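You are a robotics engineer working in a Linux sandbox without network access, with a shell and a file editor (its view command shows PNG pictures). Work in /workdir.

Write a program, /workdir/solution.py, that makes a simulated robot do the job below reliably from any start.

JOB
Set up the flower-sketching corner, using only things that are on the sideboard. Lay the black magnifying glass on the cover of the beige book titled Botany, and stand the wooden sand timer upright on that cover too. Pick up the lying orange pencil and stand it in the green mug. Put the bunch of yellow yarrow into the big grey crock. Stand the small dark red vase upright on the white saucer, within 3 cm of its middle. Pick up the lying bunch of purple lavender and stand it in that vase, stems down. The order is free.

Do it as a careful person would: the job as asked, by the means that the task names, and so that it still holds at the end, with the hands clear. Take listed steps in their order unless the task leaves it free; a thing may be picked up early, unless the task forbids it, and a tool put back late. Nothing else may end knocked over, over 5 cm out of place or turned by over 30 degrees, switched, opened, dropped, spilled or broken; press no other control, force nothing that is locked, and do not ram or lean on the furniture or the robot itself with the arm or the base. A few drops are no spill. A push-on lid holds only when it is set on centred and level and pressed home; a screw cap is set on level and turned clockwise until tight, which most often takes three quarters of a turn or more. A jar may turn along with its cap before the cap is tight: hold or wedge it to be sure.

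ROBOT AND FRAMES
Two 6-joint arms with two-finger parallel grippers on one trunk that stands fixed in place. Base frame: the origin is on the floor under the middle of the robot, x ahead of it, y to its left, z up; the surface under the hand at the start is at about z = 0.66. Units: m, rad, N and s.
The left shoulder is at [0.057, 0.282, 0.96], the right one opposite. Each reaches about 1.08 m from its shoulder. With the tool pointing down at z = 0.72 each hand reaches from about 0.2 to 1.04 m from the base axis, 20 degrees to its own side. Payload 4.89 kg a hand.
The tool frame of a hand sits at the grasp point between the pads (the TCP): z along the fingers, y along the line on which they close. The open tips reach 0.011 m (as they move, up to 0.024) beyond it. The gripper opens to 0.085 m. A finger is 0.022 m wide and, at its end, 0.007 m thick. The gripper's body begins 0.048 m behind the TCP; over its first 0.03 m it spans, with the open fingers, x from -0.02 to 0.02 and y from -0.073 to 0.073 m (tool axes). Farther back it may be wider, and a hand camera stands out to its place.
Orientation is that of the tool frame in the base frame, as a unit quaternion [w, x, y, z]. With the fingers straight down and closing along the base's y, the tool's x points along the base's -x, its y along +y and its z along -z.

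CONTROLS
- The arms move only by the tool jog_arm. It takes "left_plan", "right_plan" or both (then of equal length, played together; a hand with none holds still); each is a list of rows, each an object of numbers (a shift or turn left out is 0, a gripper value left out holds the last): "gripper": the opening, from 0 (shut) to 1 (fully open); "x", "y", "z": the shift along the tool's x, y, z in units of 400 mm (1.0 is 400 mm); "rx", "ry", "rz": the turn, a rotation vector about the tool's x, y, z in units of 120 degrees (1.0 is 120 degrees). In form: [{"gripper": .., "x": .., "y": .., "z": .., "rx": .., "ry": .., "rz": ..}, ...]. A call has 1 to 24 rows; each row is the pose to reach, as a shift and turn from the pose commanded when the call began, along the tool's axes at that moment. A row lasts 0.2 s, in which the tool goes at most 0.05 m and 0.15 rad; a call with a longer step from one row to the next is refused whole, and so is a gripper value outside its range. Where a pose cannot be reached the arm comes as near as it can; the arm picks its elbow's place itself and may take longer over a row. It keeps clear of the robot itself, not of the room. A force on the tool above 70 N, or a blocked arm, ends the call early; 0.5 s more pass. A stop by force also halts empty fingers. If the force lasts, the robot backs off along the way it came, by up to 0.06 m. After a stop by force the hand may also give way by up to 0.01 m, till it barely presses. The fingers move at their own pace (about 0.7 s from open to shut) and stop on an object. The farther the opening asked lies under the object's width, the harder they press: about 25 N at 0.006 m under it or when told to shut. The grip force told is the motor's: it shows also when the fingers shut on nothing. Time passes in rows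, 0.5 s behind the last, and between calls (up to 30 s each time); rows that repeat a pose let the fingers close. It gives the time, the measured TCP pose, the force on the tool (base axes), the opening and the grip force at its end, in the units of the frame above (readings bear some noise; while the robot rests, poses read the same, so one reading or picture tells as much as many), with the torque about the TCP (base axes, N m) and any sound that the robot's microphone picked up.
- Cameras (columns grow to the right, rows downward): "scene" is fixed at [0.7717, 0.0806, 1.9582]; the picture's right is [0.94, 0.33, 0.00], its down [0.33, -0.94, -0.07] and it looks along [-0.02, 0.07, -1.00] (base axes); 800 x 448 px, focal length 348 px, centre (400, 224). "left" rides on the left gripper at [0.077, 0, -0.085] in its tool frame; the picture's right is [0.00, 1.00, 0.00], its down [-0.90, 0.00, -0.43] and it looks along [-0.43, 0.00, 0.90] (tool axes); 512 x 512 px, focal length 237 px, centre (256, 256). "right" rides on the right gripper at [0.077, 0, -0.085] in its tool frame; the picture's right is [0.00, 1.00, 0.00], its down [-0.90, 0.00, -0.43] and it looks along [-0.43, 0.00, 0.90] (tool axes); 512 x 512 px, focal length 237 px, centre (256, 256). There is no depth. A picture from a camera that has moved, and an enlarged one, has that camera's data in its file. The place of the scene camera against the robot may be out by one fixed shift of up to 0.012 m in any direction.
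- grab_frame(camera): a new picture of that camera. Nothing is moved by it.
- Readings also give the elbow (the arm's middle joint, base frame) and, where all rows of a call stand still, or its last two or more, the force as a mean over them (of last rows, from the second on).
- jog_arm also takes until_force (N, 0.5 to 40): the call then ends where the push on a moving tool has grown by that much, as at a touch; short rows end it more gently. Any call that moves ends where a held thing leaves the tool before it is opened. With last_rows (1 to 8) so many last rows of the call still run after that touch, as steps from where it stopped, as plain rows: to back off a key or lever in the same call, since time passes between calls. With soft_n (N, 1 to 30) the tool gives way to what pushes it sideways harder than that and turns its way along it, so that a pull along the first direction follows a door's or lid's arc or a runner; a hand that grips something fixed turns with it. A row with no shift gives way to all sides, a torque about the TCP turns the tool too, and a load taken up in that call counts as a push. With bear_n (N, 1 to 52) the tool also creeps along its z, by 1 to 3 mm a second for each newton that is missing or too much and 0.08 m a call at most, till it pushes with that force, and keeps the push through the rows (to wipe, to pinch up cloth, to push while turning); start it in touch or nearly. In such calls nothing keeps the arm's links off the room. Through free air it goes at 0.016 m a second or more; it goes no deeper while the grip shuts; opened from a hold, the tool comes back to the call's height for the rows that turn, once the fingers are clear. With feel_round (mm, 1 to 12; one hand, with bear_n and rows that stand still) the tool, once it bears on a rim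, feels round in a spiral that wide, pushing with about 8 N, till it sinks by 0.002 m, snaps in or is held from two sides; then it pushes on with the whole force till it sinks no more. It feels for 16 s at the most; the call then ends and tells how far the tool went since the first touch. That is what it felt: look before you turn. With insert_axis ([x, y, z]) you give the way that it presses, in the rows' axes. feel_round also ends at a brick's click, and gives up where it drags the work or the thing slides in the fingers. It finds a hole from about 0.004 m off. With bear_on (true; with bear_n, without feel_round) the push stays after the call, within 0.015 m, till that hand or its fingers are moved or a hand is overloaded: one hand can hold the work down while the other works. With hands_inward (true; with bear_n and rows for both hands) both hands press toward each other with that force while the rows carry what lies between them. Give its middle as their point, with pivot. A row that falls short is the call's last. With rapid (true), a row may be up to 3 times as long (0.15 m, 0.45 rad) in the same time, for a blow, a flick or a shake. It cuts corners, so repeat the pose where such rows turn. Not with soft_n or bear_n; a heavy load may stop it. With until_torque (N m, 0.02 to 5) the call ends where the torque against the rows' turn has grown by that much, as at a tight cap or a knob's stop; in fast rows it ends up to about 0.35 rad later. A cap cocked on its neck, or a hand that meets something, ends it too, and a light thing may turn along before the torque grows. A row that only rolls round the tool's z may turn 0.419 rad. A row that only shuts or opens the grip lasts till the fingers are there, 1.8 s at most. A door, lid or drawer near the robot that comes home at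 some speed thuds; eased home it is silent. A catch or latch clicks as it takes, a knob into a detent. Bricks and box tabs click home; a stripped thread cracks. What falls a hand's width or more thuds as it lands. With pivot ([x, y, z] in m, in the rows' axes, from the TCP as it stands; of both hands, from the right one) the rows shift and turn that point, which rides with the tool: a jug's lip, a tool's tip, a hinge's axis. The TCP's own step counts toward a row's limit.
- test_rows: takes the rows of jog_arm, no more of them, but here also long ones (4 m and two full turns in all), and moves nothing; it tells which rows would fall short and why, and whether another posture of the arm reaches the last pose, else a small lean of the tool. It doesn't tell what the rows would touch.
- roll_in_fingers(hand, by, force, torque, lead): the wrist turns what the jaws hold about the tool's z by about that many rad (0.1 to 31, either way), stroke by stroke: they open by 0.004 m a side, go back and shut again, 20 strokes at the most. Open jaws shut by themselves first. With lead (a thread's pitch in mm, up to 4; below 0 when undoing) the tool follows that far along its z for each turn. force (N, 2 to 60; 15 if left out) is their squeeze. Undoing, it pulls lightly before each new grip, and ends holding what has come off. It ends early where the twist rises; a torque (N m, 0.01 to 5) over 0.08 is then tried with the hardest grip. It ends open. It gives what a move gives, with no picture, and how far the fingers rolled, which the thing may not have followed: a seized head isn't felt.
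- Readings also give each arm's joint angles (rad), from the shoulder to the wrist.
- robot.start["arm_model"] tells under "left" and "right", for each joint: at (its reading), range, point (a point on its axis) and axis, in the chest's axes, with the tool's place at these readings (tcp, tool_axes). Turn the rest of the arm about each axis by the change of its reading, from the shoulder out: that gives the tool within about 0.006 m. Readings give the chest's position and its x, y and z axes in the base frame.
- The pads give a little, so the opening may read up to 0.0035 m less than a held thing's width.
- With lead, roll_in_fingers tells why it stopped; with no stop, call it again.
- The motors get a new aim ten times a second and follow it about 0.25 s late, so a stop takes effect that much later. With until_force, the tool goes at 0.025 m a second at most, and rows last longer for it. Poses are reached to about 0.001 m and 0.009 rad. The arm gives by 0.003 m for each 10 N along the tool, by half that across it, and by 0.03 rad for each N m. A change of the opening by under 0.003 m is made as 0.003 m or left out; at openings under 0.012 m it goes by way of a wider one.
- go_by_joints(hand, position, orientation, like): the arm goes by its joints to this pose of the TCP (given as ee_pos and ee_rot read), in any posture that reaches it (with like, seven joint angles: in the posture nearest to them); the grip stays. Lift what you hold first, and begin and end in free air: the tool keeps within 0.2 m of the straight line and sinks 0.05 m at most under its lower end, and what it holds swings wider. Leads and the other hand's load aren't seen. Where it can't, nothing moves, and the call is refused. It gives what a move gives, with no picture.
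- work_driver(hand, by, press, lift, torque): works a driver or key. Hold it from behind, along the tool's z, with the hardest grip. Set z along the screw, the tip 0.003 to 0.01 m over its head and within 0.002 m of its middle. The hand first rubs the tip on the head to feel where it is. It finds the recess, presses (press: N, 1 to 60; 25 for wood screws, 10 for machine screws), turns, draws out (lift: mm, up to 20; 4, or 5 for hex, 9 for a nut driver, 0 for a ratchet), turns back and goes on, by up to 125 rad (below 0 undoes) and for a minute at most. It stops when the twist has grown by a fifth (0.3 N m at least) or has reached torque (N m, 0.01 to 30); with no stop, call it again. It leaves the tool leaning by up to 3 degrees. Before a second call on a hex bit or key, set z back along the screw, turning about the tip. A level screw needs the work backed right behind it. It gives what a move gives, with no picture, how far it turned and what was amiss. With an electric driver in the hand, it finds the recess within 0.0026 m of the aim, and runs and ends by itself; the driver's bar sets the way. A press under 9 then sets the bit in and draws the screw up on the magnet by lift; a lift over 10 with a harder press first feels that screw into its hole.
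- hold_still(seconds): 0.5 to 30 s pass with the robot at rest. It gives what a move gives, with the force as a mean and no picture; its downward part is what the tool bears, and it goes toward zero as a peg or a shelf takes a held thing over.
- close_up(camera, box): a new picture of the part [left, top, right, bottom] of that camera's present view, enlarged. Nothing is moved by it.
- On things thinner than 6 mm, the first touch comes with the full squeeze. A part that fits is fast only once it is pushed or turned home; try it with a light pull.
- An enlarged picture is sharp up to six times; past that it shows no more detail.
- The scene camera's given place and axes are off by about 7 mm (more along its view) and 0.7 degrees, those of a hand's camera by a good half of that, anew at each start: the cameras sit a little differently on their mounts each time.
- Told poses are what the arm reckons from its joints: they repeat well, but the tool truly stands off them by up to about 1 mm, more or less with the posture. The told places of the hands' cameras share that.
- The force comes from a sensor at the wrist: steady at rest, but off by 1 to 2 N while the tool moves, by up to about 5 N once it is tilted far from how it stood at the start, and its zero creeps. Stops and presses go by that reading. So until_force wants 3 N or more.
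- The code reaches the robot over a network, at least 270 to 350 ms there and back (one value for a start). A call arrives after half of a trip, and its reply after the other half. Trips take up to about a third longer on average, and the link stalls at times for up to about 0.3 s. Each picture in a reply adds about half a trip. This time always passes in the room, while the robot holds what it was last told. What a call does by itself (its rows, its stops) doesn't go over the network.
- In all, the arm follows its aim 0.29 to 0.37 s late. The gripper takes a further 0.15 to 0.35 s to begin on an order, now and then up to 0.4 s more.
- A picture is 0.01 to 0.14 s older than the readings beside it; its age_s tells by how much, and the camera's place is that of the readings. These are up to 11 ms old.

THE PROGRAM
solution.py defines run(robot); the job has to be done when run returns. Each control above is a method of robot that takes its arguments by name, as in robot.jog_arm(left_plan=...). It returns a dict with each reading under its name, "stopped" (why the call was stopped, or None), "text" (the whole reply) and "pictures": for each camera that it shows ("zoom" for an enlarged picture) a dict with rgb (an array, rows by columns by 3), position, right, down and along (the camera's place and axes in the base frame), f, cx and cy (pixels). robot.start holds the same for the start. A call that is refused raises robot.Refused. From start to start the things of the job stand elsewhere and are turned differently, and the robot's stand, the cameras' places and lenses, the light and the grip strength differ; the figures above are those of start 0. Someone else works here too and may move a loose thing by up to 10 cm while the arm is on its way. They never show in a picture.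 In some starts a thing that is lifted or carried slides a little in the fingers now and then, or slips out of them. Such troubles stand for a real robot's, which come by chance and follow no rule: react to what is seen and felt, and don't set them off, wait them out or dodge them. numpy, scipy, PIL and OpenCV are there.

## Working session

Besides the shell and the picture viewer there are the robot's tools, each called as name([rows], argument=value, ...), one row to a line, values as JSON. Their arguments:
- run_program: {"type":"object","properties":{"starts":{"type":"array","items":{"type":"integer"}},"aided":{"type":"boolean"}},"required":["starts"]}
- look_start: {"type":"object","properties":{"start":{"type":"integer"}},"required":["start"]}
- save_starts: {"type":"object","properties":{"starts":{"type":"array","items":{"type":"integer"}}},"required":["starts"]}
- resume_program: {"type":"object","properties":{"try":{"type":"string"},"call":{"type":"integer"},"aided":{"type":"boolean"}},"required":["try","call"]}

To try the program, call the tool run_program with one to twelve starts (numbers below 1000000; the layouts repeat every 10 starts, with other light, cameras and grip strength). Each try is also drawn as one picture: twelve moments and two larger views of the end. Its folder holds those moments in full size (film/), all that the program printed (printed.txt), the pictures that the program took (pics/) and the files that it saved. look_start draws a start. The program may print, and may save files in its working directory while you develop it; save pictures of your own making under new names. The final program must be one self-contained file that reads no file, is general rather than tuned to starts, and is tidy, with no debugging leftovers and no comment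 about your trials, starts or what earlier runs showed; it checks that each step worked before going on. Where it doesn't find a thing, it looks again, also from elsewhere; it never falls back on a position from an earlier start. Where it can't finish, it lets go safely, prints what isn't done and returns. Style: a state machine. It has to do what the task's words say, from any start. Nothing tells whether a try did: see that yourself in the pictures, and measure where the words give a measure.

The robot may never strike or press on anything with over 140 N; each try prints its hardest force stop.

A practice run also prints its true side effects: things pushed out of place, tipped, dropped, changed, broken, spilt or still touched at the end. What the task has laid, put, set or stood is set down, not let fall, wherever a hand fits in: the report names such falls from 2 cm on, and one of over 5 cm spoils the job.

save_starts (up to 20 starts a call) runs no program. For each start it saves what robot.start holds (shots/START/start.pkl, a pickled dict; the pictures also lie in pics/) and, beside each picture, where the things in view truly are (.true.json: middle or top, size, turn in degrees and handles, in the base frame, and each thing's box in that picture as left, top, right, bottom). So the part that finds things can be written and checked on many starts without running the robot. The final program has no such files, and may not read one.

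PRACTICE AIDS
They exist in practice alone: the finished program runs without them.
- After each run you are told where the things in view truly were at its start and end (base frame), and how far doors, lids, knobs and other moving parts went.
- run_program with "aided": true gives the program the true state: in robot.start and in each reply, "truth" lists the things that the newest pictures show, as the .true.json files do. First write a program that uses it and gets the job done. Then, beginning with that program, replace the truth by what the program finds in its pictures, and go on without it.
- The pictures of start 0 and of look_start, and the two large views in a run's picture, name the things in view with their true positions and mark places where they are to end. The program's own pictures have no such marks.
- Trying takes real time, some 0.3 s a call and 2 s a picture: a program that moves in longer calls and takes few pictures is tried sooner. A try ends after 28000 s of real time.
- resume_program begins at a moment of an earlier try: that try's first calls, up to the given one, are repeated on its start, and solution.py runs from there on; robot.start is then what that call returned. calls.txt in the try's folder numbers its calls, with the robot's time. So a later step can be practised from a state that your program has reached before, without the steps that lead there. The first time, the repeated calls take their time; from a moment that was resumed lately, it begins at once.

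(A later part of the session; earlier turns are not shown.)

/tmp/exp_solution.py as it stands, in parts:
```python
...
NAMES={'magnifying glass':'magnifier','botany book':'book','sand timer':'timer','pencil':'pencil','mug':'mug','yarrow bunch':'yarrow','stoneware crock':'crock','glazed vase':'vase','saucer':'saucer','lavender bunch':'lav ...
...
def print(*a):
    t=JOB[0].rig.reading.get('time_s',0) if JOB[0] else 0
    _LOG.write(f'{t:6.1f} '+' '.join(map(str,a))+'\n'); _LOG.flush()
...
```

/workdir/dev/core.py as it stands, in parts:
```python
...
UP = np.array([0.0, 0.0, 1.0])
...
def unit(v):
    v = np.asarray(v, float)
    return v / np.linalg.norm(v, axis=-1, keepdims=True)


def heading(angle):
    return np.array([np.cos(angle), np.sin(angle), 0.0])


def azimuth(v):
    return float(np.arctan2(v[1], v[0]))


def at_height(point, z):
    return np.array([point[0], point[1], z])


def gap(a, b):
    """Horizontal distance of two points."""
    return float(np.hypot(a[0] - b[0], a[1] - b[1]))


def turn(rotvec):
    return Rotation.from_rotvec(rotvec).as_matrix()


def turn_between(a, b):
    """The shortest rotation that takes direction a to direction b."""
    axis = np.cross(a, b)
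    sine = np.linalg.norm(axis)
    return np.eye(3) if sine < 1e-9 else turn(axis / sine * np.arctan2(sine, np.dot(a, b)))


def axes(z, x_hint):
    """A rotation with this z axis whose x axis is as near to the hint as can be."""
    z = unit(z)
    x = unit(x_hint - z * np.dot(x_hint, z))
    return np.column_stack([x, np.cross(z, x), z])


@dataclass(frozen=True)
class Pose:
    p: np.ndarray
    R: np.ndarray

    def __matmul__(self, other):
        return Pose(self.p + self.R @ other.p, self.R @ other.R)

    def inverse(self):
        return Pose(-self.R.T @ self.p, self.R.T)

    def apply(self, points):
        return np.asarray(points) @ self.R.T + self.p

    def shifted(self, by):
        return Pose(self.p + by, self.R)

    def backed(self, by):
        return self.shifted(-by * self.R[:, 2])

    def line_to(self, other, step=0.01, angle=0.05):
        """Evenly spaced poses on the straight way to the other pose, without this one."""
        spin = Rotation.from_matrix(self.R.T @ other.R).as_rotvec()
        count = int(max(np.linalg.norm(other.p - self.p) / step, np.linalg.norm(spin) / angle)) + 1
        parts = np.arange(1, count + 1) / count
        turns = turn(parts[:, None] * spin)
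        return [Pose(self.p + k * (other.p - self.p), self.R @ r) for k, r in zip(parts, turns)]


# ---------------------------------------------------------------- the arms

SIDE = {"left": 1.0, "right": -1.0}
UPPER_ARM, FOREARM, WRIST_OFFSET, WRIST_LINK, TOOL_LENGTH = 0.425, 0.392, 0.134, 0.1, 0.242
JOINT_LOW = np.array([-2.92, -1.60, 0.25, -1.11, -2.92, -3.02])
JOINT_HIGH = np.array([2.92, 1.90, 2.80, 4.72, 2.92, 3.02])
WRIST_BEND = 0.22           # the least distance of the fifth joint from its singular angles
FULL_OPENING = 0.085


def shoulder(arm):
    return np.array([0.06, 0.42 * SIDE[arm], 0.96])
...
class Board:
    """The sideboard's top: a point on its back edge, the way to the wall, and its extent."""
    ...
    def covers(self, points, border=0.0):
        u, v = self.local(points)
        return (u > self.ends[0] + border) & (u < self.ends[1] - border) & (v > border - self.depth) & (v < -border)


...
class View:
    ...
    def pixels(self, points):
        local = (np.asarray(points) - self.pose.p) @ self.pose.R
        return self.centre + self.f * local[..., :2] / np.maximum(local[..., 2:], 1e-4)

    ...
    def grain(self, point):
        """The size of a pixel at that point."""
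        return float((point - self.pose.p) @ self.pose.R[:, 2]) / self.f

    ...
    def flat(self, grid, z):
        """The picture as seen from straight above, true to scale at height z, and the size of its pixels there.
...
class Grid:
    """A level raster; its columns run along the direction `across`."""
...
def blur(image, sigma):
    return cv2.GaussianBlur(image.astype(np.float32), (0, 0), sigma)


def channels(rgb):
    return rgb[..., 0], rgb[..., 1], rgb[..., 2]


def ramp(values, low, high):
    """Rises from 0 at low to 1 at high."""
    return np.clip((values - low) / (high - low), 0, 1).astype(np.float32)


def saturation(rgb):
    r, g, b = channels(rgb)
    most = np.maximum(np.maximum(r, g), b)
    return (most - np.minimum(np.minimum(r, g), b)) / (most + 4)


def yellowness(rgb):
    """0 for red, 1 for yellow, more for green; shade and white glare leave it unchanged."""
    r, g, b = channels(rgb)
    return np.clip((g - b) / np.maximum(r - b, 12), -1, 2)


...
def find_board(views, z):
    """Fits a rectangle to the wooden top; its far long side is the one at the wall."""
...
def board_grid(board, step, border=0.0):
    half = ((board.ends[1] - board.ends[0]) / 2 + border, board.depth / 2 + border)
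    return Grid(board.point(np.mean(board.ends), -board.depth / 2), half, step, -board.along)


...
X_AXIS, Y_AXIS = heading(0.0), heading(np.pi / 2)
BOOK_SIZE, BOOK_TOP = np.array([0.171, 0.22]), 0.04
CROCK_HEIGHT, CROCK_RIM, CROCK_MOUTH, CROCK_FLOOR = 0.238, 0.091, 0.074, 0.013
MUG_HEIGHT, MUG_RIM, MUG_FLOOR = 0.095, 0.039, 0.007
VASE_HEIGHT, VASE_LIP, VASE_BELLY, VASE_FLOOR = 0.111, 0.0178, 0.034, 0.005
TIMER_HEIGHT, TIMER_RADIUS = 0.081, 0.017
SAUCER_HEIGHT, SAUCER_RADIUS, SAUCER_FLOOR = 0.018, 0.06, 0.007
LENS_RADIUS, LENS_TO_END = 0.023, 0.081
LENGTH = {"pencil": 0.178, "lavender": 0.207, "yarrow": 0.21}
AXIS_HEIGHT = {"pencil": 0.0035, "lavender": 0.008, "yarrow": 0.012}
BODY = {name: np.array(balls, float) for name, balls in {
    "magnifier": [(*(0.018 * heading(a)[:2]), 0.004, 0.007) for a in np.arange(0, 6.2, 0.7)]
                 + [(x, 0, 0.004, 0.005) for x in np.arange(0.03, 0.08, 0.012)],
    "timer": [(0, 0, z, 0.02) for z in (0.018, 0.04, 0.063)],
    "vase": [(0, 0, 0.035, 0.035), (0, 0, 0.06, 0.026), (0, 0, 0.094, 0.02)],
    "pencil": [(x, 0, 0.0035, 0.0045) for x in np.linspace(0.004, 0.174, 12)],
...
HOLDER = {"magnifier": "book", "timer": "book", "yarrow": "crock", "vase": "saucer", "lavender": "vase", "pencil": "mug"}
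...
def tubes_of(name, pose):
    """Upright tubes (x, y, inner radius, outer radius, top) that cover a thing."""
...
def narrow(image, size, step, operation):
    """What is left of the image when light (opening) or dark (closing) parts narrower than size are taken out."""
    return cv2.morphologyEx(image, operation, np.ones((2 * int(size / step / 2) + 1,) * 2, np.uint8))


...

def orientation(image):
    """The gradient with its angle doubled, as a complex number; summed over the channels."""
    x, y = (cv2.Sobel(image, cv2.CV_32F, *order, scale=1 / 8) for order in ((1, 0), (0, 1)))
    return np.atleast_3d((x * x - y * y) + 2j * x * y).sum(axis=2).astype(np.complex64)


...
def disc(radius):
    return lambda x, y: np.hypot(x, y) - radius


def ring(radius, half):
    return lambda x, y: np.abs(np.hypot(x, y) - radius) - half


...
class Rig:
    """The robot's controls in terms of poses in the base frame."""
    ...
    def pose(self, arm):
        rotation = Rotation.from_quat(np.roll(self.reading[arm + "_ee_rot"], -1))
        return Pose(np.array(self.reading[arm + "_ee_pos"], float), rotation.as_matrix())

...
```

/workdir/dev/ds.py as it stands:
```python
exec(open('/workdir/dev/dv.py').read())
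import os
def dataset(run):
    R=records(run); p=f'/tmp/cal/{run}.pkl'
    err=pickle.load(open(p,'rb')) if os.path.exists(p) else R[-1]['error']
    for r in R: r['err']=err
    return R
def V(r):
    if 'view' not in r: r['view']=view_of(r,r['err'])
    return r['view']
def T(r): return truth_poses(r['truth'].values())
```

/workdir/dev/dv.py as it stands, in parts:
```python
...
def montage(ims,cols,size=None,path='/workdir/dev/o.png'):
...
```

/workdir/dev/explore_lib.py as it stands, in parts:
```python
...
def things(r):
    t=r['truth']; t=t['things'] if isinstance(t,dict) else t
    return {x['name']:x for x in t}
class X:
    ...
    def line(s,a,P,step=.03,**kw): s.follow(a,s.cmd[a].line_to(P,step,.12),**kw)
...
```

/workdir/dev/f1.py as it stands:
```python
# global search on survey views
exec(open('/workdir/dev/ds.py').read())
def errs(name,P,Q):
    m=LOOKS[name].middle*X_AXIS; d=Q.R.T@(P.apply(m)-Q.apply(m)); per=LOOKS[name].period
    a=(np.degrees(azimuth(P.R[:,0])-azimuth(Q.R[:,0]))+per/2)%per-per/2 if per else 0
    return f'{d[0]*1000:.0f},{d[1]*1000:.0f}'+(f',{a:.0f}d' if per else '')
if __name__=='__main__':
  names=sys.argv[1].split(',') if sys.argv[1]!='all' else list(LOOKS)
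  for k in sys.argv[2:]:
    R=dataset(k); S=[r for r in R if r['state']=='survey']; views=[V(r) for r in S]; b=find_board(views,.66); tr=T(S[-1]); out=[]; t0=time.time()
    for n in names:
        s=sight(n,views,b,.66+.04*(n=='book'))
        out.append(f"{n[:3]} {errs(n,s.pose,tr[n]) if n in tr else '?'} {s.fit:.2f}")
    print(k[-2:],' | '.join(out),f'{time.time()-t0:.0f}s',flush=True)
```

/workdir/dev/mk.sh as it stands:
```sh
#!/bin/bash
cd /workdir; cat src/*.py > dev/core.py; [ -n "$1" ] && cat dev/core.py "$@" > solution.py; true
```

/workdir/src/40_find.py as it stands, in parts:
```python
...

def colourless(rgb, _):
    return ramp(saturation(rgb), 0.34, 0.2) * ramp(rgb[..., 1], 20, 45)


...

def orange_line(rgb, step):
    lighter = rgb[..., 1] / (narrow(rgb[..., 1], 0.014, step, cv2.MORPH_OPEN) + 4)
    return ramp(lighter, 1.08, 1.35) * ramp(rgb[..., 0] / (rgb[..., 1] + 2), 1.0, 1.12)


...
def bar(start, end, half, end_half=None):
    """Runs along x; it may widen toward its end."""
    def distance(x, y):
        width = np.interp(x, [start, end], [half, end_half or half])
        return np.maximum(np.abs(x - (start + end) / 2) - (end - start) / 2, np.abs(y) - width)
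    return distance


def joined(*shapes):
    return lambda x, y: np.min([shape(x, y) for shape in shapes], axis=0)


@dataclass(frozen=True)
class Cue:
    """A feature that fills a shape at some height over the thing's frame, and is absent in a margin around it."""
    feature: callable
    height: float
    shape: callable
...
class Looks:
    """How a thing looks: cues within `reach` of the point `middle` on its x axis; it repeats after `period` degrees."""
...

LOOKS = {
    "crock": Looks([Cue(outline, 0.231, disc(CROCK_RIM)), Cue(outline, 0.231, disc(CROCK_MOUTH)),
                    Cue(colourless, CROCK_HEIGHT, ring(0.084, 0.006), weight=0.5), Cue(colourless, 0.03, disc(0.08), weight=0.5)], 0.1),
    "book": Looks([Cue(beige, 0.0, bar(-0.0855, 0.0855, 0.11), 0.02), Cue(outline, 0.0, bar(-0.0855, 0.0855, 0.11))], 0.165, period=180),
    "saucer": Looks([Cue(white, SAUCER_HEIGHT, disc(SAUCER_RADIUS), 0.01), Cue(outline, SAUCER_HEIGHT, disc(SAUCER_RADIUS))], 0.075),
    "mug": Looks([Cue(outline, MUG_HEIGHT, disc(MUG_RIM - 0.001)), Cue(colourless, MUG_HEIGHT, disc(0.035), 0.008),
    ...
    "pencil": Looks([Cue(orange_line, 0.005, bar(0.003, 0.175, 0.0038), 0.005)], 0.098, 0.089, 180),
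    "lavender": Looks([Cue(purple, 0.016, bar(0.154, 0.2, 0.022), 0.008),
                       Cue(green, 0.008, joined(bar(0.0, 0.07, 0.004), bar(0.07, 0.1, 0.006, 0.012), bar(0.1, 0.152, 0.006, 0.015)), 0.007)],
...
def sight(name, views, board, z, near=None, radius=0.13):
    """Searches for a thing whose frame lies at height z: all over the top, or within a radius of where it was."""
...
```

```bash
cd /workdir; cat dev/exp.py; tail -25 runs/025_start22/log.txt | cut -c1-220
```

```text
def st(rig,arm): return f'{rig.opening(arm)*1000:.1f}/{rig.squeeze(arm):.0f}'
def tr(n): t=TRUTH[n]; return t['tilt']
def relocate(s,name,arm):
    old=s.scene.things[name]; s.rig.look(arm); new=truth_poses(TRUTH.values())[name]
    s.scene.things[name]=new; return gap(old.p,new.p)
Job.relocate=relocate

def gently(rig,arm,asked,log,pose):
    for k in range(16):
        stop=rig.set_opening(arm,asked); log.append(f'{asked*1000:.1f}:'+st(rig,arm)+f'z{rig.force(arm)[2]:.0f}'+'!'*bool(stop))
        if stop: continue
        if rig.squeeze(arm)>=6.5 or asked<.008: return
        if rig.squeeze(arm)>2.5: rig.set_opening(arm,asked+.0035); asked-=.0014
        else: asked-=.00305
def reach(s,name,hold,at,lean):
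    rig=s.rig; LYING_GRASP[hold]=(at,[lean],1); key={'lavender':'lavender bunch','yarrow':'yarrow bunch'}[name]
    for k in range(3):
        if TRUTH[key]['centre'][2]<.6 or TRUTH[key]['centre'][2]>.69: print('RESULT gone'); return
        s.scene.things[name]=truth_poses(TRUTH.values())[name]
        ts=Planner(s.scene,s.parking).transfers(name,hold,{a:rig.joints(a) for a in ARMS},1)
        if not ts: print('RESULT no plan',name,at,lean); return
        t=s.transfer=ts[0]; arm=t.arm
        if s.approach() is State.GRASP:
            pose=s.scene.things[name]@t.grasp; rig.move(arm,pose.backed(.04))
            if s.relocate(name,arm)<.004: break
            rig.move(arm,pose.backed(.11))
    return s.feel_for_top(arm,pose,GRIP[hold])

def cycle(s,at,lean,w,tip):
    rig=s.rig; name='yarrow'; hold='stems'; key='yarrow bunch'; GRIP[hold]=Grip(min(w+.03,.085),w,tip,gentle=True)
    pose=reach(s,name,hold,at,lean)
    if pose is None: return
    t=s.transfer; arm=t.arm; log=[]; rig.look(arm)
    gently(rig,arm,w+.009,log,pose); log=log[-5:]+['|']; rig.look(arm)
    s.held[arm]=t; res='held'
    try:
        s.must(rig.move(arm,pose.shifted(.015*UP),.005)); s.must(rig.move(arm,pose.shifted(.07*UP),.014)); q=rig.joints(arm); log.append(st(rig,arm))
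        s.go(arm,t.set_down.q_above); log.append(st(rig,arm)); rig.rest(10); rig.look(arm); log.append(st(rig,arm))
        exp=rig.pose(arm)@t.grasp.inverse(); log.append(f"off {((np.array(TRUTH[key]['centre'])-exp.apply([LENGTH[name]/2,0,.018]))@exp.R*1000).round()} tilt {tr(key)}")
        s.go(arm,q); rig.move(arm,pose.shifted(.003*UP),.006,until_force=4)
    except Setback as e: res='LOST '+str(e)[8:18]+st(rig,arm); pose=rig.pose(arm); rig.look(arm)
    s.held.clear(); print('RESULT',arm,at,lean,tip,res,*log)
    rig.set_opening(arm,GRIP[hold].opening); rig.move(arm,pose.backed(.08)); rig.look(arm); rig.look('scene')
def run(robot):
    s=JOB[0]=Job(Spy(robot)); rig=s.rig
    views=[rig.view_of(c,robot.start['pictures'][c]) for c in ('scene',*ARMS)]
    s.scene=Scene(find_board(views,.66)); s.adopt(views); T=s.scene.things
    s.parking={a:parking_posture(s.planner().space(a,.085),a,views[0].pose.p) for a in ARMS}
    Planner.takeovers=lambda *a:[1]
    for args in [(.13,10,.043,-.0004),(.13,0,.043,.003),(.14,10,.052,-.0004),(.152,10,.064,-.0004)]:
        try: cycle(s,*args)
        except Setback as e: print('RESULT fail',args[:4],e); s.held.clear(); rig.set_opening(s.transfer.arm,.08); rig.move(s.transfer.arm,rig.aim[s.transfer.arm].shifted(.08*UP))
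   8.5  end approach yarrow ([0.471, 0.176, 0.678], -49.0, 1) cpu 0.1
  13.7    ODD jog_arm ['stopped in row 7 (left hand): the force on the tool changed by as much as was asked']
  16.0 touch error 0.0012 [-0.2 -0.5  1.4]
  58.8 RESULT left 0.13 10 -0.0004 held 52.0:54.0/4z0 50.6:52.8/8z3 | 52.8/8 52.8/7 52.8/8 off [ 3. -4. -1.] tilt 91
  66.2  end approach yarrow ([0.469, 0.171, 0.678], -39.0, 1) cpu 0.0
  71.6    ODD jog_arm ['stopped in row 12 (left hand): the force on the tool changed by as much as was asked']
  75.0 touch error 0.001 [-0.7  0.2  0.5]
 115.1 RESULT left 0.13 0 0.003 held 52.0:52.4/1z-0 49.0:50.8/4z-0 47.6:49.9/8z3 | 49.9/8 49.9/8 49.9/8 off [ 5. -5. -1.] tilt 91
 123.6  end approach yarrow ([0.469, 0.164, 0.678], -25.0, 1) cpu 0.0
 129.0    ODD jog_arm ['stopped in row 9 (left hand): the force on the tool changed by as much as was asked']
 131.8 touch error 0.0008 [-0.9 -0.1  1.8]
 137.7    ODD jog_arm ['stopped in row 1 (left hand): the held thing left the tool']
 143.0    ODD jog_arm ['stopped in row 1 (left hand): the held thing left the tool']
 184.7 RESULT left 0.14 10 -0.0004 held 59.6:69.6/0z0! 59.6:61.6/6z1 58.2:68.4/0z0! 58.2:60.4/6z4 56.8:59.2/7z3 | 59.2/6 59.2/6 59.2/6 off [ 4.  1. -2.] tilt 91
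 192.6  end approach yarrow ([0.473, 0.162, 0.678], -22.0, 1) cpu 0.0
 198.2    ODD jog_arm ['stopped in row 5 (left hand): the force on the tool changed by as much as was asked']
 200.3 touch error 0.005 [-0.8 -0.2  2.1]
 200.3 RESULT fail (0.152, 10, 0.064, -0.0004) a finger landed on something
```

```bash
cd /workdir; python - <<'E'
s=open('src/40_find.py').read()
s=s.replace('orange_line','light_line')
s=s.replace('''def colourless(''','''def twine(rgb, _):
    tone = yellowness(rgb)
    return ramp(tone, 0.5, 0.62) * ramp(tone, 1.0, 0.88) * ramp(saturation(rgb), 0.25, 0.36)


def colourless(''')
i=s.index('    "lavender": Looks('); j=s.index('}\n\n\n@dataclass\nclass Sighting')
s=s[:i]+'''    "lavender": Looks([Cue(purple, 0.016, bar(0.156, 0.202, 0.022), 0.008), TIE,
                       Cue(green, 0.008, joined(bar(0.002, 0.07, 0.004), bar(0.07, 0.1, 0.006, 0.012), bar(0.1, 0.152, 0.006, 0.015)), 0.007)],
                      0.115, 0.103, 360),
    "yarrow": Looks([Cue(yellow, 0.02, bar(0.178, 0.208, 0.05), 0.01, 0.7), TIE, Cue(green, 0.01, bar(0.0, 0.06, 0.005), 0.007, 0.7),
                     Cue(green, 0.014, bar(0.06, 0.172, 0.008, 0.038), 0.012, 0.7)], 0.135, 0.105, 360),
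'''+s[j:]
s=s.replace('LOOKS = {','TIE = Cue(light_line, 0.012, bar(0.012, 0.024, 0.0055), 0.006, 0.4)\nLOOKS = {')
open('src/40_find.py','w').write(s)
E
bash dev/mk.sh
cat > dev/f3.py <<'E'
# true and false fits
exec(open('/workdir/dev/f1.py').read().split("if __name__")[0])
rng=np.random.default_rng(0); out=[]
for k in sys.argv[2:]:
    R=dataset(k); S=[r for r in R if r['state']=='survey']; b=find_board([V(r) for r in S[:9]],.66)
    for i,r in enumerate(R):
        if r['camera']=='scene' and r['picture']['f']<700 and i!=9: continue
        tr=T(r)
        for n in LOOKS:
            if n not in tr: continue
            t=r['truth'].get([a for a,c in NAMES.items() if c==n][0])
            if t is None: continue
            mine=r['name'] and n in(r['name'],HOLDER[r['name']])
            if not mine and rng.random()>.12: continue
            if r['holding'] and r['name']==n: continue
            rest=t['foot_top_z'][0]<.71 and t['foot_top_z'][0]>.6 and abs(t['tilt']-(90 if n=='pencil' else 0))<10
            P=tr[n]; z=P.p[2] if n not in('magnifier','timer','vase') else t['foot_top_z'][0]
            if not rest: continue
            v=V(r); px=v.pixels(P.p+.02*UP)
            if not ((px>-30)&(px<v.size+30)).all(): continue
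            s=sight(n,[v],b,z,P.shifted(at_height(rng.normal(0,.03,2),0)))
            m=LOOKS[n].middle*X_AXIS; d=gap(s.pose.apply(m),P.apply(m))
            out.append((n,k[-2:],i,r['camera'],r['state'],d,s.fit,s.visible,errs(n,s.pose,P),v.grain(P.p),z))
            if rng.random()<.5:
                Q=P.shifted(heading(rng.uniform(0,6.3))*.25)
                if b.covers(Q.p):
                    s=sight(n,[v],b,z,Q); d=gap(s.pose.apply(m),P.apply(m))
                    if d>.03: out.append((n,k[-2:],i,r['camera'],'decoy',d,s.fit,s.visible,errs(n,s.pose,P),v.grain(P.p),z))
pickle.dump(out,open(sys.argv[1],'wb'))
E
cat > dev/f4.py <<'E'
import pickle,numpy as np
o=pickle.load(open('/tmp/a.pkl','rb'))+pickle.load(open('/tmp/b.pkl','rb'))
for n in dict.fromkeys(x[0] for x in o):
    g=[x for x in o if x[0]==n and x[5]<.012 and x[7]>.4]; b=[x for x in o if x[0]==n and x[5]>=.012 and x[7]>.4]
    print(n,len(g),'true fit pct',np.percentile([x[6] for x in g],[0,3,10,50]).round(2),'err',(1000*np.percentile([x[5] for x in g],[50,90,100])).round(1))
    print('    false',len(b),[f'{x[1]}/{x[2]}{x[3][0]}{x[4][:2]} {x[8]} {x[6]:.2f}/{x[7]:.1f}' for x in sorted(b,key=lambda x:-x[6])[:4]])
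    print('    weak',[f'{x[1]}/{x[2]}{x[3][0]}{x[4][:2]} {x[6]:.2f}/{x[7]:.1f} g{x[9]*1000:.1f}' for x in sorted(g,key=lambda x:x[6])[:4]])
E
time (python dev/f3.py /tmp/a.pkl 013_start2{0,1,2,3,4} & python dev/f3.py /tmp/b.pkl 013_start2{5,6,7,8,9}; wait); python dev/f4.py
```

```text
saucer 70 true fit pct [0.48 0.52 0.54 0.8 ] err [1.7 3.7 6.8]
    false 28 ['25/55rde -159,-336 0.34/0.7', '29/26sde 312,229 0.31/0.5', '26/52rde 182,325 0.30/0.7', '28/54rde 147,5 0.29/0.5']
    weak ['25/56ral 0.48/1.0 g1.0', '26/56ral 0.50/1.0 g1.0', '28/54ral 0.52/1.0 g1.0', '23/59rch 0.53/1.0 g1.0']
yarrow 38 true fit pct [0.36 0.37 0.39 0.56] err [ 2.2  4.8 10.2]
    false 16 ['20/37lde -241,22,-180d 0.53/0.4', '24/41sap 43,123,-3d 0.48/0.6', '24/42lde -173,3,178d 0.40/0.7', '20/36sap 3,-13,3d 0.38/0.5']
    weak ['22/36sap 0.36/0.5 g0.5', '21/41sap 0.37/0.5 g0.6', '28/36sap 0.38/0.5 g0.4', '25/1lsu 0.39/1.0 g2.8']
magnifier 82 true fit pct [0.44 0.47 0.51 0.6 ] err [1.7 3.7 7.5]
    false 34 ['28/54ral 95,53,-81d 0.59/0.6', '25/59rde 102,-114,-179d 0.49/0.5', '22/14rde 138,-135,-168d 0.41/0.5', '27/68lal -94,53,39d 0.37/1.0']
    weak ['29/9ssu 0.44/1.0 g3.3', '20/89lal 0.44/1.0 g1.5', '20/2rsu 0.46/1.0 g2.7', '22/70ral 0.49/1.0 g1.9']
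book 86 true fit pct [0.37 0.53 0.6  0.7 ] err [1.4 2.4 4.7]
    false 21 ['22/23sch 0,14,-0d 0.88/0.5', '21/19rap -16,-1,-1d 0.72/0.6', '21/23ral 1,-14,-1d 0.70/0.7', '29/11ssu -25,-10,-16d 0.70/0.6']
    weak ['22/14rap 0.37/0.4 g1.0', '27/38rap 0.42/1.0 g2.4', '28/14rap 0.53/0.5 g1.1', '27/20sal 0.53/0.5 g0.4']
vase 87 true fit pct [0.21 0.25 0.31 0.51] err [ 1.4  3.3 10.8]
    false 62 ['25/61sch -2,29 0.46/0.5', '22/73rch -115,87 0.34/0.4', '26/61sch -15,27 0.32/0.7', '25/67lap 93,63 0.31/0.9']
    weak ['23/88rch 0.21/1.0 g0.7', '25/78lch 0.22/1.0 g0.8', '20/94sch 0.24/1.0 g0.4', '28/78sch 0.25/1.0 g0.4']
crock 52 true fit pct [0.37 0.47 0.52 0.6 ] err [ 4.6  9.7 12. ]
    false 32 ['25/42lal 11,-4 0.66/1.0', '23/38rap 16,1 0.62/0.6', '21/43rap 12,-2 0.61/0.6', '23/42lal 11,-8 0.60/1.0']
    weak ['23/81lal 0.37/0.8 g3.1', '28/46ral 0.46/1.0 g1.8', '25/46ral 0.48/1.0 g2.2', '22/49rch 0.49/0.9 g2.2']
timer 41 true fit pct [0.32 0.33 0.37 0.57] err [ 2.1  5.2 11.3]
    false 34 ['27/26sap -26,0 0.42/0.8', '20/45rgr -56,81 0.40/1.0', '27/33sch -54,25 0.37/1.0', '29/26sap -29,5 0.37/0.4']
    weak ['24/36rch 0.32/1.0 g1.0', '27/31rch 0.32/1.0 g1.0', '26/31rch 0.35/1.0 g0.9', '20/31rch 0.36/1.0 g1.0']
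pencil 59 true fit pct [0.43 0.53 0.69 0.84] err [ 3.4  5.3 11.1]
    false 35 ['26/83sap 77,1,0d 0.72/0.6', '26/78sap 64,1,-1d 0.72/0.6', '21/41sap -30,1,0d 0.69/0.8', '22/83sap 35,-2,-0d 0.67/0.9']
    weak ['27/4lsu 0.43/1.0 g2.0', '22/34lap 0.53/1.0 g1.1', '22/37lgr 0.54/1.0 g0.9', '29/37lgr 0.56/1.0 g0.8']
mug 64 true fit pct [0.3  0.39 0.41 0.53] err [ 2.6  4.4 10.9]
    false 39 ['26/96lde -6,129,92d 0.79/0.5', '26/86ral -112,-62,-126d 0.50/0.5', '22/85rre 43,-8,-139d 0.48/0.7', '24/89lal 72,-17,-93d 0.47/0.7']
    weak ['23/109sch 0.30/0.4 g0.4', '21/99lgr 0.39/0.9 g0.6', '21/104lgr 0.39/0.9 g0.6', '27/92rch 0.39/1.0 g0.7']
lavender 66 true fit pct [0.47 0.51 0.56 0.68] err [1.7 3.4 8.3]
    false 30 ['21/70lde 151,-6,174d 0.78/0.4', '22/41rgr 68,71,-83d 0.70/0.5', '20/79lde 151,5,-177d 0.65/0.5', '20/84lde 90,75,-101d 0.50/0.6']
    weak ['22/2rsu 0.47/1.0 g2.5', '20/68sap 0.48/0.6 g0.4', '20/83sap 0.51/0.6 g0.4', '27/59rch 0.52/0.6 g1.7']
real	4m13.363s
user	7m45.372s
sys	0m0.879s
```

```bash
cd /workdir; cat > /tmp/a.py <<'E'
exec(open('/workdir/dev/f1.py').read().split("if __name__")[0])
import core
D=[]
for k in range(20,30):
    R=dataset(f'013_start{k}'); S=[r for r in R if r['state']=='survey']; P=T(S[-1])['crock']; b=Board(P.p,heading(.78),.49,(-1,1),.66)
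    for i,r in enumerate(R):
        if (r['name']=='yarrow' and r['state'] in('align','check') and (r['camera']!='scene' or r['picture']['f']>700)) or i in(6,9,10):
            px=V(r).pixels(P.p+.23*UP)
            if ((px>30)&(px<V(r).size-30)).all(): D.append((f'{k}/{i}{r["camera"][0]}',V(r),P,b))
def lip(rgb,step): return ramp(rgb[...,1]/(narrow(rgb[...,1],.035,step,cv2.MORPH_OPEN)+4),1.05,1.5)*colourless(rgb,step)
C=colourless
opts={'old':LOOKS['crock'].cues,
 'a':[Cue(outline,.229,disc(.092)),Cue(outline,.229,disc(.074)),Cue(lip,.232,ring(.083,.008),.006),Cue(C,.03,disc(.08),weight=.5)],
 'b':[Cue(outline,.236,disc(.074)),Cue(outline,.226,disc(.092)),Cue(lip,.236,ring(.082,.007),.006),Cue(C,.03,disc(.08),weight=.5)],
 'c':[Cue(outline,.229,disc(.094)),Cue(outline,.229,disc(.073)),Cue(C,.232,ring(.083,.009),weight=.5),Cue(C,.03,disc(.08),weight=.5)],
}
for key,cues in opts.items():
    LOOKS['crock']=Looks(cues,.1); e=[]
    for tag,v,P,b in D:
        s=sight('crock',[v],b,.66,P,.06); w=unit(at_height(v.pose.p-P.p,0)); d=s.pose.p-P.p
        if s.visible>.7: e.append((gap(s.pose.p,P.p)*1000,s.fit,d@w*1000))
    e=np.array(e); print(key,len(e),'err',np.percentile(e[:,0],[50,90,100]).round(1),'fit',np.percentile(e[:,1],[0,10,50]).round(2),'toward cam',np.percentile(e[:,2],[10,50,90]).round(1))
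ims=[]
for tag,v,P,b in D[::4][:18]:
    im=v.flat(Grid(P.p,(.11,.11),.0007),.66+.229)[0]
    for r in(.074,.092): cv2.circle(im,(157,157),round(r/.0007),(255,0,0))
    ims.append(im)
montage(ims,6,(300,300))
E
python /tmp/a.py
```

```text
old 59 err [ 5.  11.5 33.3] fit [0.23 0.49 0.6 ] toward cam [-9.  -3.3  4.5]
a 55 err [ 5.4 12.  16. ] fit [0.21 0.4  0.46] toward cam [-12.   -4.5  -0.1]
b 56 err [1.7 3.4 8.1] fit [0.21 0.41 0.47] toward cam [-3.1 -1.   0.4]
c 58 err [ 7.9 15.3 27.6] fit [0.23 0.45 0.54] toward cam [-10.5  -2.8  11.9]
```

View /workdir/dev/o.png

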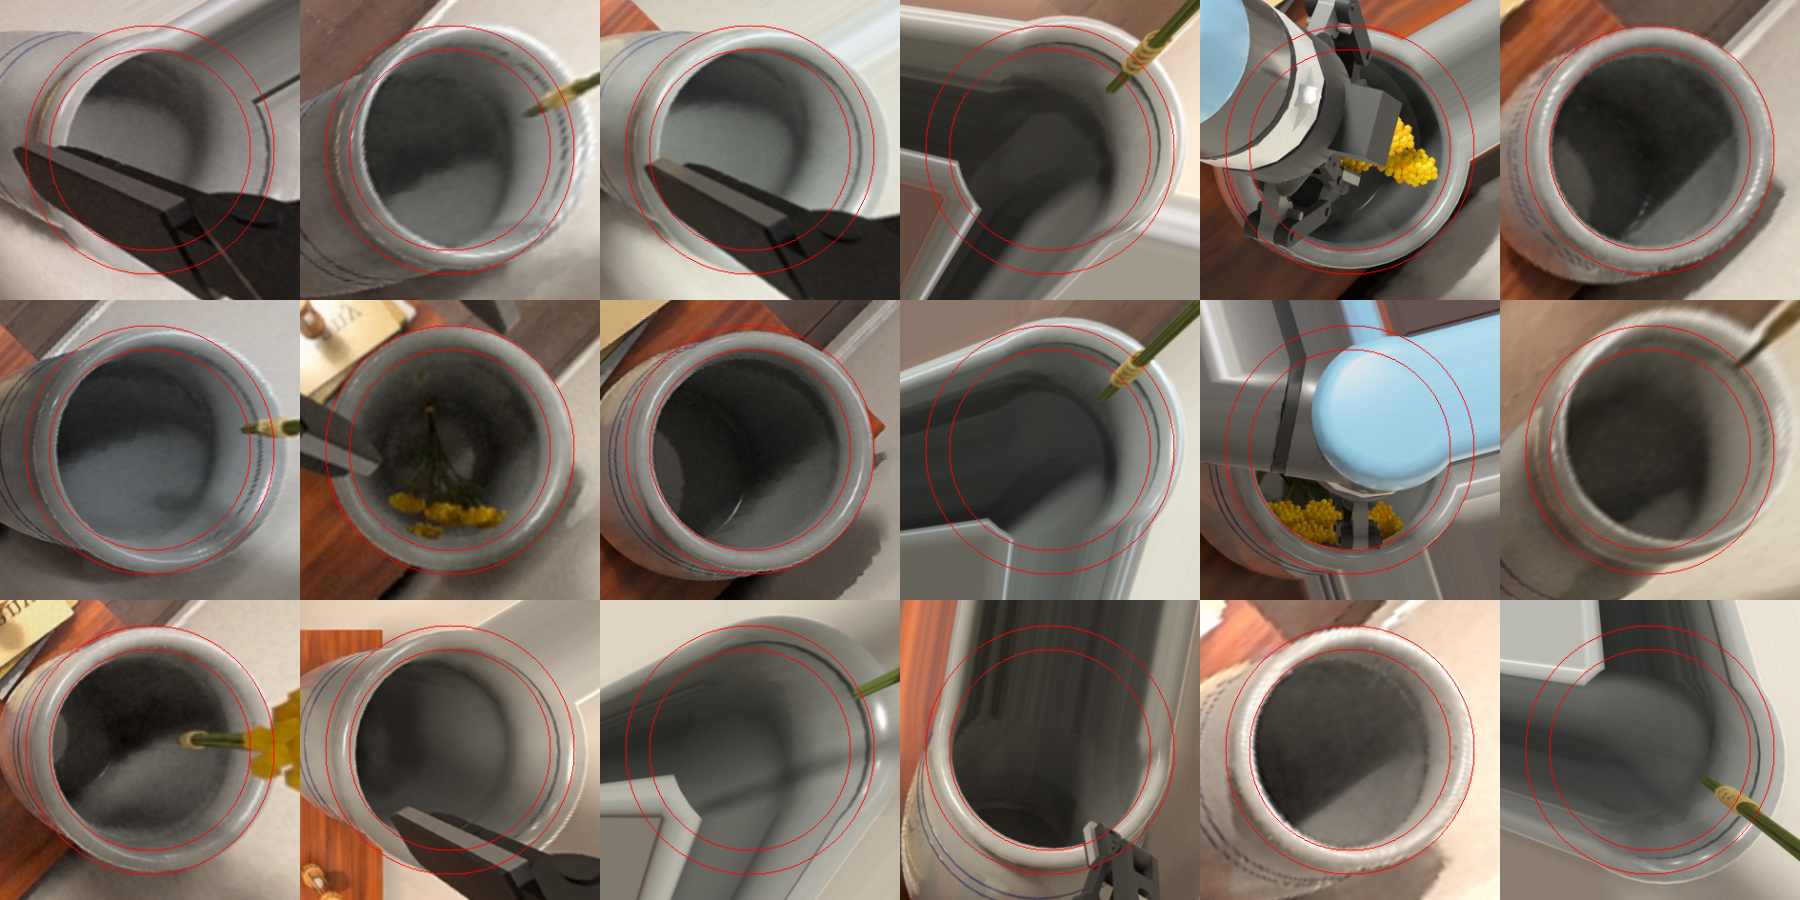

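```bash
cd /workdir; python - <<'E'
s=open('src/40_find.py').read()
s=s.replace('''def twine(''','''def orange(rgb, _):
    return ramp(yellowness(rgb), 0.37, 0.47) * ramp(yellowness(rgb), 0.85, 0.75) * ramp(saturation(rgb), 0.5, 0.65)


def twine(''')
s=s.replace('''def orientation(image)''','''def grey_line(rgb, step):
    return ramp(rgb[..., 1] / (narrow(rgb[..., 1], 0.035, step, cv2.MORPH_OPEN) + 4), 1.05, 1.5) * colourless(rgb, step)


def orientation(image)''')
i=s.index('@dataclass(frozen=True)\nclass Looks')
s=s[:i]+'''@dataclass(frozen=True)
class Looks:
    """How a thing looks: cues within `reach` of the point `middle` on its x axis, repeating after `period` degrees.

    A fit of `least` is enough to tell it from anything else.
    """
    cues: list
    least: float
    reach: float
    middle: float = 0.0
    period: float = 0.0
    step: float = 0.002


COVER = bar(-BOOK_SIZE[0] / 2, BOOK_SIZE[0] / 2, BOOK_SIZE[1] / 2)
TIE = bar(0.012, 0.024, 0.0055)
LOOKS = {
    "crock": Looks([Cue(outline, 0.236, disc(CROCK_MOUTH)), Cue(outline, 0.226, disc(0.092)),
                    Cue(grey_line, 0.236, ring(0.082, 0.007), 0.006), Cue(colourless, 0.03, disc(0.08), weight=0.5)],
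                   0.36, 0.1, step=0.003),
    "book": Looks([Cue(beige, 0.0, COVER, 0.02), Cue(outline, 0.0, COVER)], 0.45, 0.165, period=180, step=0.003),
    "saucer": Looks([Cue(white, SAUCER_HEIGHT, disc(SAUCER_RADIUS), 0.01), Cue(outline, SAUCER_HEIGHT, disc(SAUCER_RADIUS))],
                    0.42, 0.075, step=0.003),
    "mug": Looks([Cue(outline, MUG_HEIGHT, disc(MUG_RIM - 0.001)), Cue(colourless, MUG_HEIGHT, disc(0.035), 0.008),
                  Cue(deep_green, 0.02, disc(0.036), weight=0.7), Cue(deep_green, 0.065, bar(0.043, 0.072, 0.007), 0.01, 0.7)],
                 0.39, 0.09, period=360, step=0.003),
    "vase": Looks([Cue(dark_red, 0.035, disc(0.032), 0.008), Cue(dark_spot, VASE_HEIGHT, disc(0.016), 0.004),
                   Cue(outline, VASE_HEIGHT, disc(VASE_LIP - 0.001))], 0.38, 0.045),
    "timer": Looks([Cue(light_wood, TIMER_HEIGHT, disc(TIMER_RADIUS), 0.005), Cue(outline, TIMER_HEIGHT, disc(TIMER_RADIUS)),
                    Cue(light_wood, 0.005, disc(TIMER_RADIUS), 0.005, 0.4)], 0.42, 0.027),
    "magnifier": Looks([Cue(dark_line, 0.005, ring(LENS_RADIUS - 0.0015, 0.002), 0.005),
                        Cue(dark_line, 0.005, bar(LENS_RADIUS, LENS_TO_END, 0.004), 0.005)], 0.42, 0.062, 0.029, 360),
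    "pencil": Looks([Cue(light_line, 0.005, bar(0.003, 0.175, 0.0038), 0.005)], 0.5, 0.098, 0.089, 180),
    "lavender": Looks([Cue(purple, 0.016, bar(0.156, 0.202, 0.022), 0.008), Cue(light_line, 0.012, TIE, 0.006, 0.4),
                       Cue(green, 0.008, joined(bar(0.002, 0.07, 0.004), bar(0.07, 0.1, 0.006, 0.012),
                                                bar(0.1, 0.152, 0.006, 0.015)), 0.007)], 0.45, 0.115, 0.103, 360, 0.003),
    "yarrow": Looks([Cue(yellow, 0.02, bar(0.178, 0.208, 0.05), 0.01, 0.7), Cue(light_line, 0.012, TIE, 0.006, 0.4),
                     Cue(green, 0.01, bar(0.0, 0.06, 0.005), 0.007, 0.7),
                     Cue(green, 0.014, bar(0.06, 0.172, 0.008, 0.038), 0.012, 0.7)], 0.35, 0.135, 0.105, 360, 0.003),
}
LOWER_END = {
    "lavender": Looks([Cue(green, 0.0, bar(0.002, 0.07, 0.004), 0.005), Cue(twine, 0.0, TIE, 0.004, 0.6),
                       Cue(outline, 0.0, bar(0.002, 0.07, 0.0042), weight=0.6)], 0.3, 0.045, 0.036, 360, 0.0015),
    "pencil": Looks([Cue(orange, 0.0, bar(0.015, 0.09, 0.0038), 0.004), Cue(outline, 0.0, bar(0.015, 0.09, 0.0038))],
                    0.3, 0.045, 0.052, 360, 0.0015),
}
HEADS_FROM_ABOVE = Looks([Cue(yellow, 0.0, bar(-0.017, 0.017, 0.053), 0.015)], 0.3, 0.072, period=180, step=0.003)


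@dataclass
class Sighting:
    """Where a thing was seen, how well its visible part fits, and how much of it was visible."""
    pose: Pose
    fit: float
    visible: float


def evidence(feature, views, grid, z):
    """The feature as a mean over the views, the sharper ones counting more, and where any view gives it."""
    total, weights = np.zeros(grid.shape, np.float32), np.zeros(grid.shape, np.float32)
    for view in views:
        rgb, grain = view.flat(grid, z)
        weight = 1 / np.maximum(grain, 0.0015) ** 2
        if weight.any():
            total, weights = total + feature(rgb, grid.step) * weight, weights + weight
    return total / np.maximum(weights, 1), weights > 0


def correlate(values, kernel):
    if np.iscomplexobj(kernel):
        return correlate(values.real, kernel.real) - correlate(values.imag, kernel.imag)
    return cv2.filter2D(np.ascontiguousarray(values), -1, kernel.astype(np.float32), borderType=cv2.BORDER_CONSTANT)


def best_match(looks, views, grid, z, yaws, allowed):
    """The best sighting on the grid, at one of the yaws, whose middle lies where allowed(points, yaw) holds."""
    maps = [evidence(cue.feature, views, grid, z + cue.height) for cue in looks.cues]
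    shares = np.array([cue.weight for cue in looks.cues]) / sum(cue.weight for cue in looks.cues)
    offsets = Grid(np.zeros(3), (looks.reach,) * 2, grid.step, grid.across).points(0.0)
    points, best = grid.points(z), None
    for yaw in yaws:
        x, y = offsets @ heading(yaw) + looks.middle, offsets @ heading(yaw + np.pi / 2)
        kernels = [share * cue.kernel(x, y, grid.step) for share, cue in zip(shares, looks.cues)]
        score = sum(correlate(values, kernel) for (values, _), kernel in zip(maps, kernels)) - 9 * ~allowed(points, yaw)
        spot = np.unravel_index(np.argmax(score), score.shape)
        if best is None or score[spot] > best[0]:
            best = score[spot], spot, yaw, kernels
    score, spot, yaw, kernels = best
    visible = sum(share * correlate(seen.astype(np.float32), np.abs(kernel) / np.abs(kernel).sum())[spot]
                  for share, (_, seen), kernel in zip(shares, maps, kernels))
    return Sighting(Pose(points[spot] - looks.middle * heading(yaw), turn(yaw * UP)), score / max(visible, 0.3), visible)


def within(middle, radius):
    return lambda points, _: np.hypot(points[..., 0] - middle[0], points[..., 1] - middle[1]) < radius


def search(looks, views, area, z, allowed, yaw=0.0, swing=np.pi):
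    """Finds the best match in an area (a grid of any step), within swing of that yaw: first roughly, then finely."""
    spacing, swing = 2.2 * looks.step / looks.reach, min(swing, np.radians(looks.period) / 2)
    grid = replace(area, half=np.add(area.half, looks.reach), step=looks.step)
    found = best_match(looks, views, grid, z, yaw + np.arange(-swing, swing + 1e-6, spacing), allowed)
    middle, yaw = found.pose.apply(looks.middle * X_AXIS), azimuth(found.pose.R[:, 0])
    grid = Grid(middle, (looks.reach + 3 * looks.step,) * 2, looks.step / 3)
    yaws = yaw + spacing * np.linspace(-1, 1, 11) if swing else [yaw]
    return best_match(looks, views, grid, z, yaws, within(middle, 3 * looks.step))


def displacement(name, a, b):
    """How far apart two poses put a thing, at the place where they differ most."""
    if name in BODY:
        return float(np.linalg.norm(a.apply(BODY[name][:, :3]) - b.apply(BODY[name][:, :3]), axis=1).max())
    return gap(a.p, b.p)


def find_anywhere(name, views, board):
    """Searches the whole top. Returns the thing's pose, or None."""
    longer = replace(board, ends=(board.ends[0] - 0.1, board.ends[1] + 0.1))
    found = search(LOOKS[name], views, board_grid(longer, 1), board.z + BOOK_TOP * (name == "book"),
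                   lambda points, _: longer.covers(points, -0.01))
    return found.pose if found.fit > LOOKS[name].least and found.visible > 0.75 else None


def find_near(name, views, expected, radius=0.13):
    """Searches round an expected pose; less proof is needed that the thing is still right there."""
    looks = LOOKS[name]
    middle = expected.apply(looks.middle * X_AXIS)
    found = search(looks, views, Grid(middle, (radius,) * 2, 1), expected.p[2], within(middle, radius), azimuth(expected.R[:, 0]))
    if displacement(name, found.pose, expected) < 0.012:
        return found.pose if found.fit > 0.7 * looks.least and found.visible > 0.4 else None
    return found.pose if found.fit > looks.least and found.visible > 0.75 else None


def find_hanging(name, views, expected, tool):
    """Measures a held thing's pose from views of its lower end. Returns it, or None, with the count of views used."""
    looks, length, pose = LOWER_END[name], 0.07, expected
    points = expected.apply([(0, 0, AXIS_HEIGHT[name]), (length, 0, AXIS_HEIGHT[name])])
    held_at = points[0] + expected.R[:, 0] * ((tool.p - points[0]) @ expected.R[:, 0])
    laws = [[(way / spread, point) for way, spread in zip(tool.R.T, (0.02, 0.005, 0.03))] for point in points]
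    for view in views:
        frame = Pose(held_at, axes(expected.R[:, 0], view.pose.p - held_at) @ axes(X_AXIS, UP))
        middle = frame.inverse().apply(expected.apply([looks.middle, 0, AXIS_HEIGHT[name]]))
        found = search(looks, [replace(view, pose=frame.inverse() @ view.pose)], Grid(middle, (0.05, 0.09), 1), 0.0,
                       lambda p, yaw: (np.abs(p @ heading(yaw + np.pi / 2)) < 0.015)
                       & (np.abs(p @ heading(yaw) - middle[0]) < 0.035), 0.0, 1.0)
        if found.fit > looks.least and found.visible > 0.6:
            rays = unit((frame @ found.pose).apply([(0, 0, 0), (length, 0, 0)]) - view.pose.p)
            aside = unit(np.cross(*rays))
            for law, ray in zip(laws, rays):
                law += [(aside / 0.0006, view.pose.p), (np.cross(aside, ray) / 0.005, view.pose.p)]
    used = (len(laws[0]) - 3) // 2
    end, upper = (np.linalg.lstsq([way for way, _ in law], [way @ point for way, point in law], rcond=None)[0] for law in laws)
    R = turn_between(expected.R[:, 0], unit(upper - end)) @ pose.R
    return Pose(end - AXIS_HEIGHT[name] * R[:, 2], R), used


def colour_area(feature, view, middle, radius, facing=UP):
    """The area that shows the feature on a disc, in square centimetres."""
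    frame = Pose(middle, axes(facing, unit([0.3, 0.8, 0.5])))
    grid = Grid(np.zeros(3), (radius,) * 2, 0.001)
    values, _ = evidence(feature, [replace(view, pose=frame.inverse() @ view.pose)], grid, 0.0)
    return float((values * within(np.zeros(3), radius)(grid.points(0.0), 0)).sum()) / 100


def shows_in_holder(name, view, holder):
    """Whether the view shows the yarrow, the lavender or the pencil in its holder."""
    if name == "lavender":
        heads = holder.p + 0.185 * UP
        return colour_area(purple, view, heads, 0.055, view.pose.p - heads) > 2.0
    feature, height, radius = {"yarrow": (yellow, CROCK_HEIGHT, CROCK_MOUTH), "pencil": (orange, MUG_HEIGHT, MUG_RIM - 0.008)}[name]
    mouth = holder.p + height * UP
    return unit(view.pose.p - mouth)[2] > 0.5 and colour_area(feature, view, mouth, radius) > 0.8


def find_clutter(views, scene):
    """Tubes that cover what else lies on the top: places that no view shows as wood."""
    def wooden(rgb, _):
        r, g, _ = channels(rgb)
        return ramp(yellowness(rgb), 0.1, 0.16) * ramp(yellowness(rgb), 0.56, 0.48) * ramp(r / (g + 2), 1.06, 1.15)

    board = scene.board
    grid = board_grid(board, 0.003)
    wood, seen = evidence(wooden, views, grid, board.z + 0.012)
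    share = cv2.blur(((wood < 0.25) & seen).astype(np.float32), (9, 9))[4::9, 4::9]
    spots = grid.points(board.z)[4::9, 4::9][share > 0.2]
    known = np.array([tube for name, pose in scene.things.items() for tube in tubes_of(name, pose)]).reshape(-1, 5)
    return [(x, y, -1, 0.022, board.z + 0.04) for x, y, _ in spots[board.covers(spots, 0.025)]
            if (np.hypot(known[:, 0] - x, known[:, 1] - y) - known[:, 3] > 0.03).all()]


'''
open('src/40_find.py','w').write(s)
E
bash dev/mk.sh
cat > /tmp/a.py <<'E'
exec(open('/workdir/dev/ds.py').read())
import core
_s=core.search
def spy(*a,**k):
    f=_s(*a,**k); print(f'  fit {f.fit:.2f}/{f.visible:.1f}',end=''); return f
core.search=spy
ims=[]
for k in range(20,30):
    R=dataset(f'013_start{k}')
    idx=[i for i,r in enumerate(R) if r['state']=='align' and r['camera'] not in('scene',r['arm']) and r['picture']['f']>300 and r['name']!='yarrow']
    for a,b in zip(idx[::2],idx[1::2]):
        r=R[b]; name=r['name']
        class Q: start=r['reading']
        tool=Rig(Q).pose(r['arm']); exp=tool@Pose(*r['grasp']).inverse(); views=[V(R[a]),V(R[b])] if name=='lavender' else [V(R[a-1]),V(R[b-1])]
        t0=time.time(); print(k,name,end=''); P,used=find_hanging(name,views,exp,tool)
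        t=r['truth'][{'lavender':'lavender bunch','pencil':'pencil'}[name]]
        print(' used',used,'shift',((P.p-exp.p)@tool.R*1000).round(),'tilt',round(np.degrees(np.arccos(P.R[2,0]))),'true tilt',t['tilt'],'centre err',((P.apply([LENGTH[name]/2,0,.011 if name=='lavender' else .0035])-t['centre'])*1000).round(),f'{time.time()-t0:.1f}s',end=' ')
        if name=='lavender':
            vs=T(r)['vase']; vs=Pose(at_height(vs.p,.667),vs.R); f=find_near('vase',views,vs,.05); print('vase',f and ((f.p-vs.p)*1000).round(1),end='')
        print()
        for v in views:
            im=v.rgb.copy()
            for Z,c in((exp,(0,255,255)),(P,(255,0,255))):
                p=v.pixels(Z.apply([(0,0,AXIS_HEIGHT[name]),(.1,0,AXIS_HEIGHT[name])])).round().astype(int); cv2.line(im,tuple(p[0].tolist()),tuple(p[1].tolist()),c,2)
            ims.append(im)
montage(ims,8,(235,235))
E
python /tmp/a.py
```

```text
20 lavender  fit 0.58/1.0  fit 0.60/1.0 used 2 shift [-1.  1.  7.] tilt 2 true tilt 89 centre err [ 3. -2. -2.] 0.6s   fit 0.39/0.9vase [ 0.7 -0.7  0. ]
21 lavender  fit 0.60/1.0  fit 0.59/1.0 used 2 shift [-3. -3.  8.] tilt 2 true tilt 89 centre err [ 1. -3. -2.] 0.6s   fit 0.39/0.9vase [-2. -2.  0.]
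22 lavender  fit 0.58/1.0  fit 0.53/0.7 used 2 shift [-1.  0.  8.] tilt 3 true tilt 89 centre err [-4. -3. -3.] 0.6s   fit 0.51/1.0vase [-2.   1.3  0. ]
23 lavender  fit 0.49/1.0  fit 0.53/1.0 used 2 shift [-1.  1.  5.] tilt 4 true tilt 84 centre err [ 1. -8. -3.] 0.7s   fit 0.53/0.8vase [-0.7  2.7  0. ]
23 pencil  fit 0.73/1.0  fit 0.63/1.0 used 2 shift [-12.  -0.  -3.] tilt 11 true tilt 169 centre err [ 1.  4. 12.] 0.5s 
24 lavender  fit 0.48/1.0  fit 0.41/1.0 used 2 shift [-2.  2.  8.] tilt 4 true tilt 89 centre err [-5. -3. -2.] 0.6s   fit 0.56/0.8vase [-2.7  0.   0. ]
24 pencil  fit 0.14/0.9  fit 0.20/0.7 used 0 shift [-0.  0. -0.] tilt 170 true tilt 89 centre err [  1.  35. -55.] 0.5s 
25 lavender  fit 0.52/1.0  fit 0.47/1.0 used 2 shift [-3. -3.  6.] tilt 2 true tilt 89 centre err [ 2. -2. -0.] 0.6s   fit 0.52/0.9vase [-0.7 -0.7  0. ]
26 lavender  fit 0.59/1.0  fit 0.52/1.0 used 2 shift [-0.  3.  8.] tilt 1 true tilt 89 centre err [-3.  1. -2.] 0.6s   fit 0.46/0.9vase [-2.   0.7  0. ]
26 pencil  fit 0.45/0.6  fit 0.68/0.7 used 2 shift [39. -1. 26.] tilt 124 true tilt 126 centre err [  7. -28. -21.] 0.5s 
26 pencil  fit 0.18/1.0  fit 0.14/1.0 used 0 shift [-0.  0. -0.] tilt 168 true tilt 90 centre err [-18.  31. -56.] 0.5s 
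27 lavender  fit 0.53/1.0  fit 0.46/1.0 used 2 shift [-2.  3.  6.] tilt 2 true tilt 89 centre err [-0.  4. -1.] 0.6s   fit 0.48/0.9vase [-1.3  1.3  0. ]
27 pencil  fit 0.51/1.0  fit 0.41/1.0 used 2 shift [-1.  1.  2.] tilt 11 true tilt 11 centre err [-0.  2.  0.] 0.5s 
28 lavender  fit 0.58/1.0  fit 0.51/1.0 used 2 shift [-1. -2.  6.] tilt 1 true tilt 88 centre err [-1.  4. -2.] 0.6s   fit 0.41/0.8vase [-2.  2.  0.]
```

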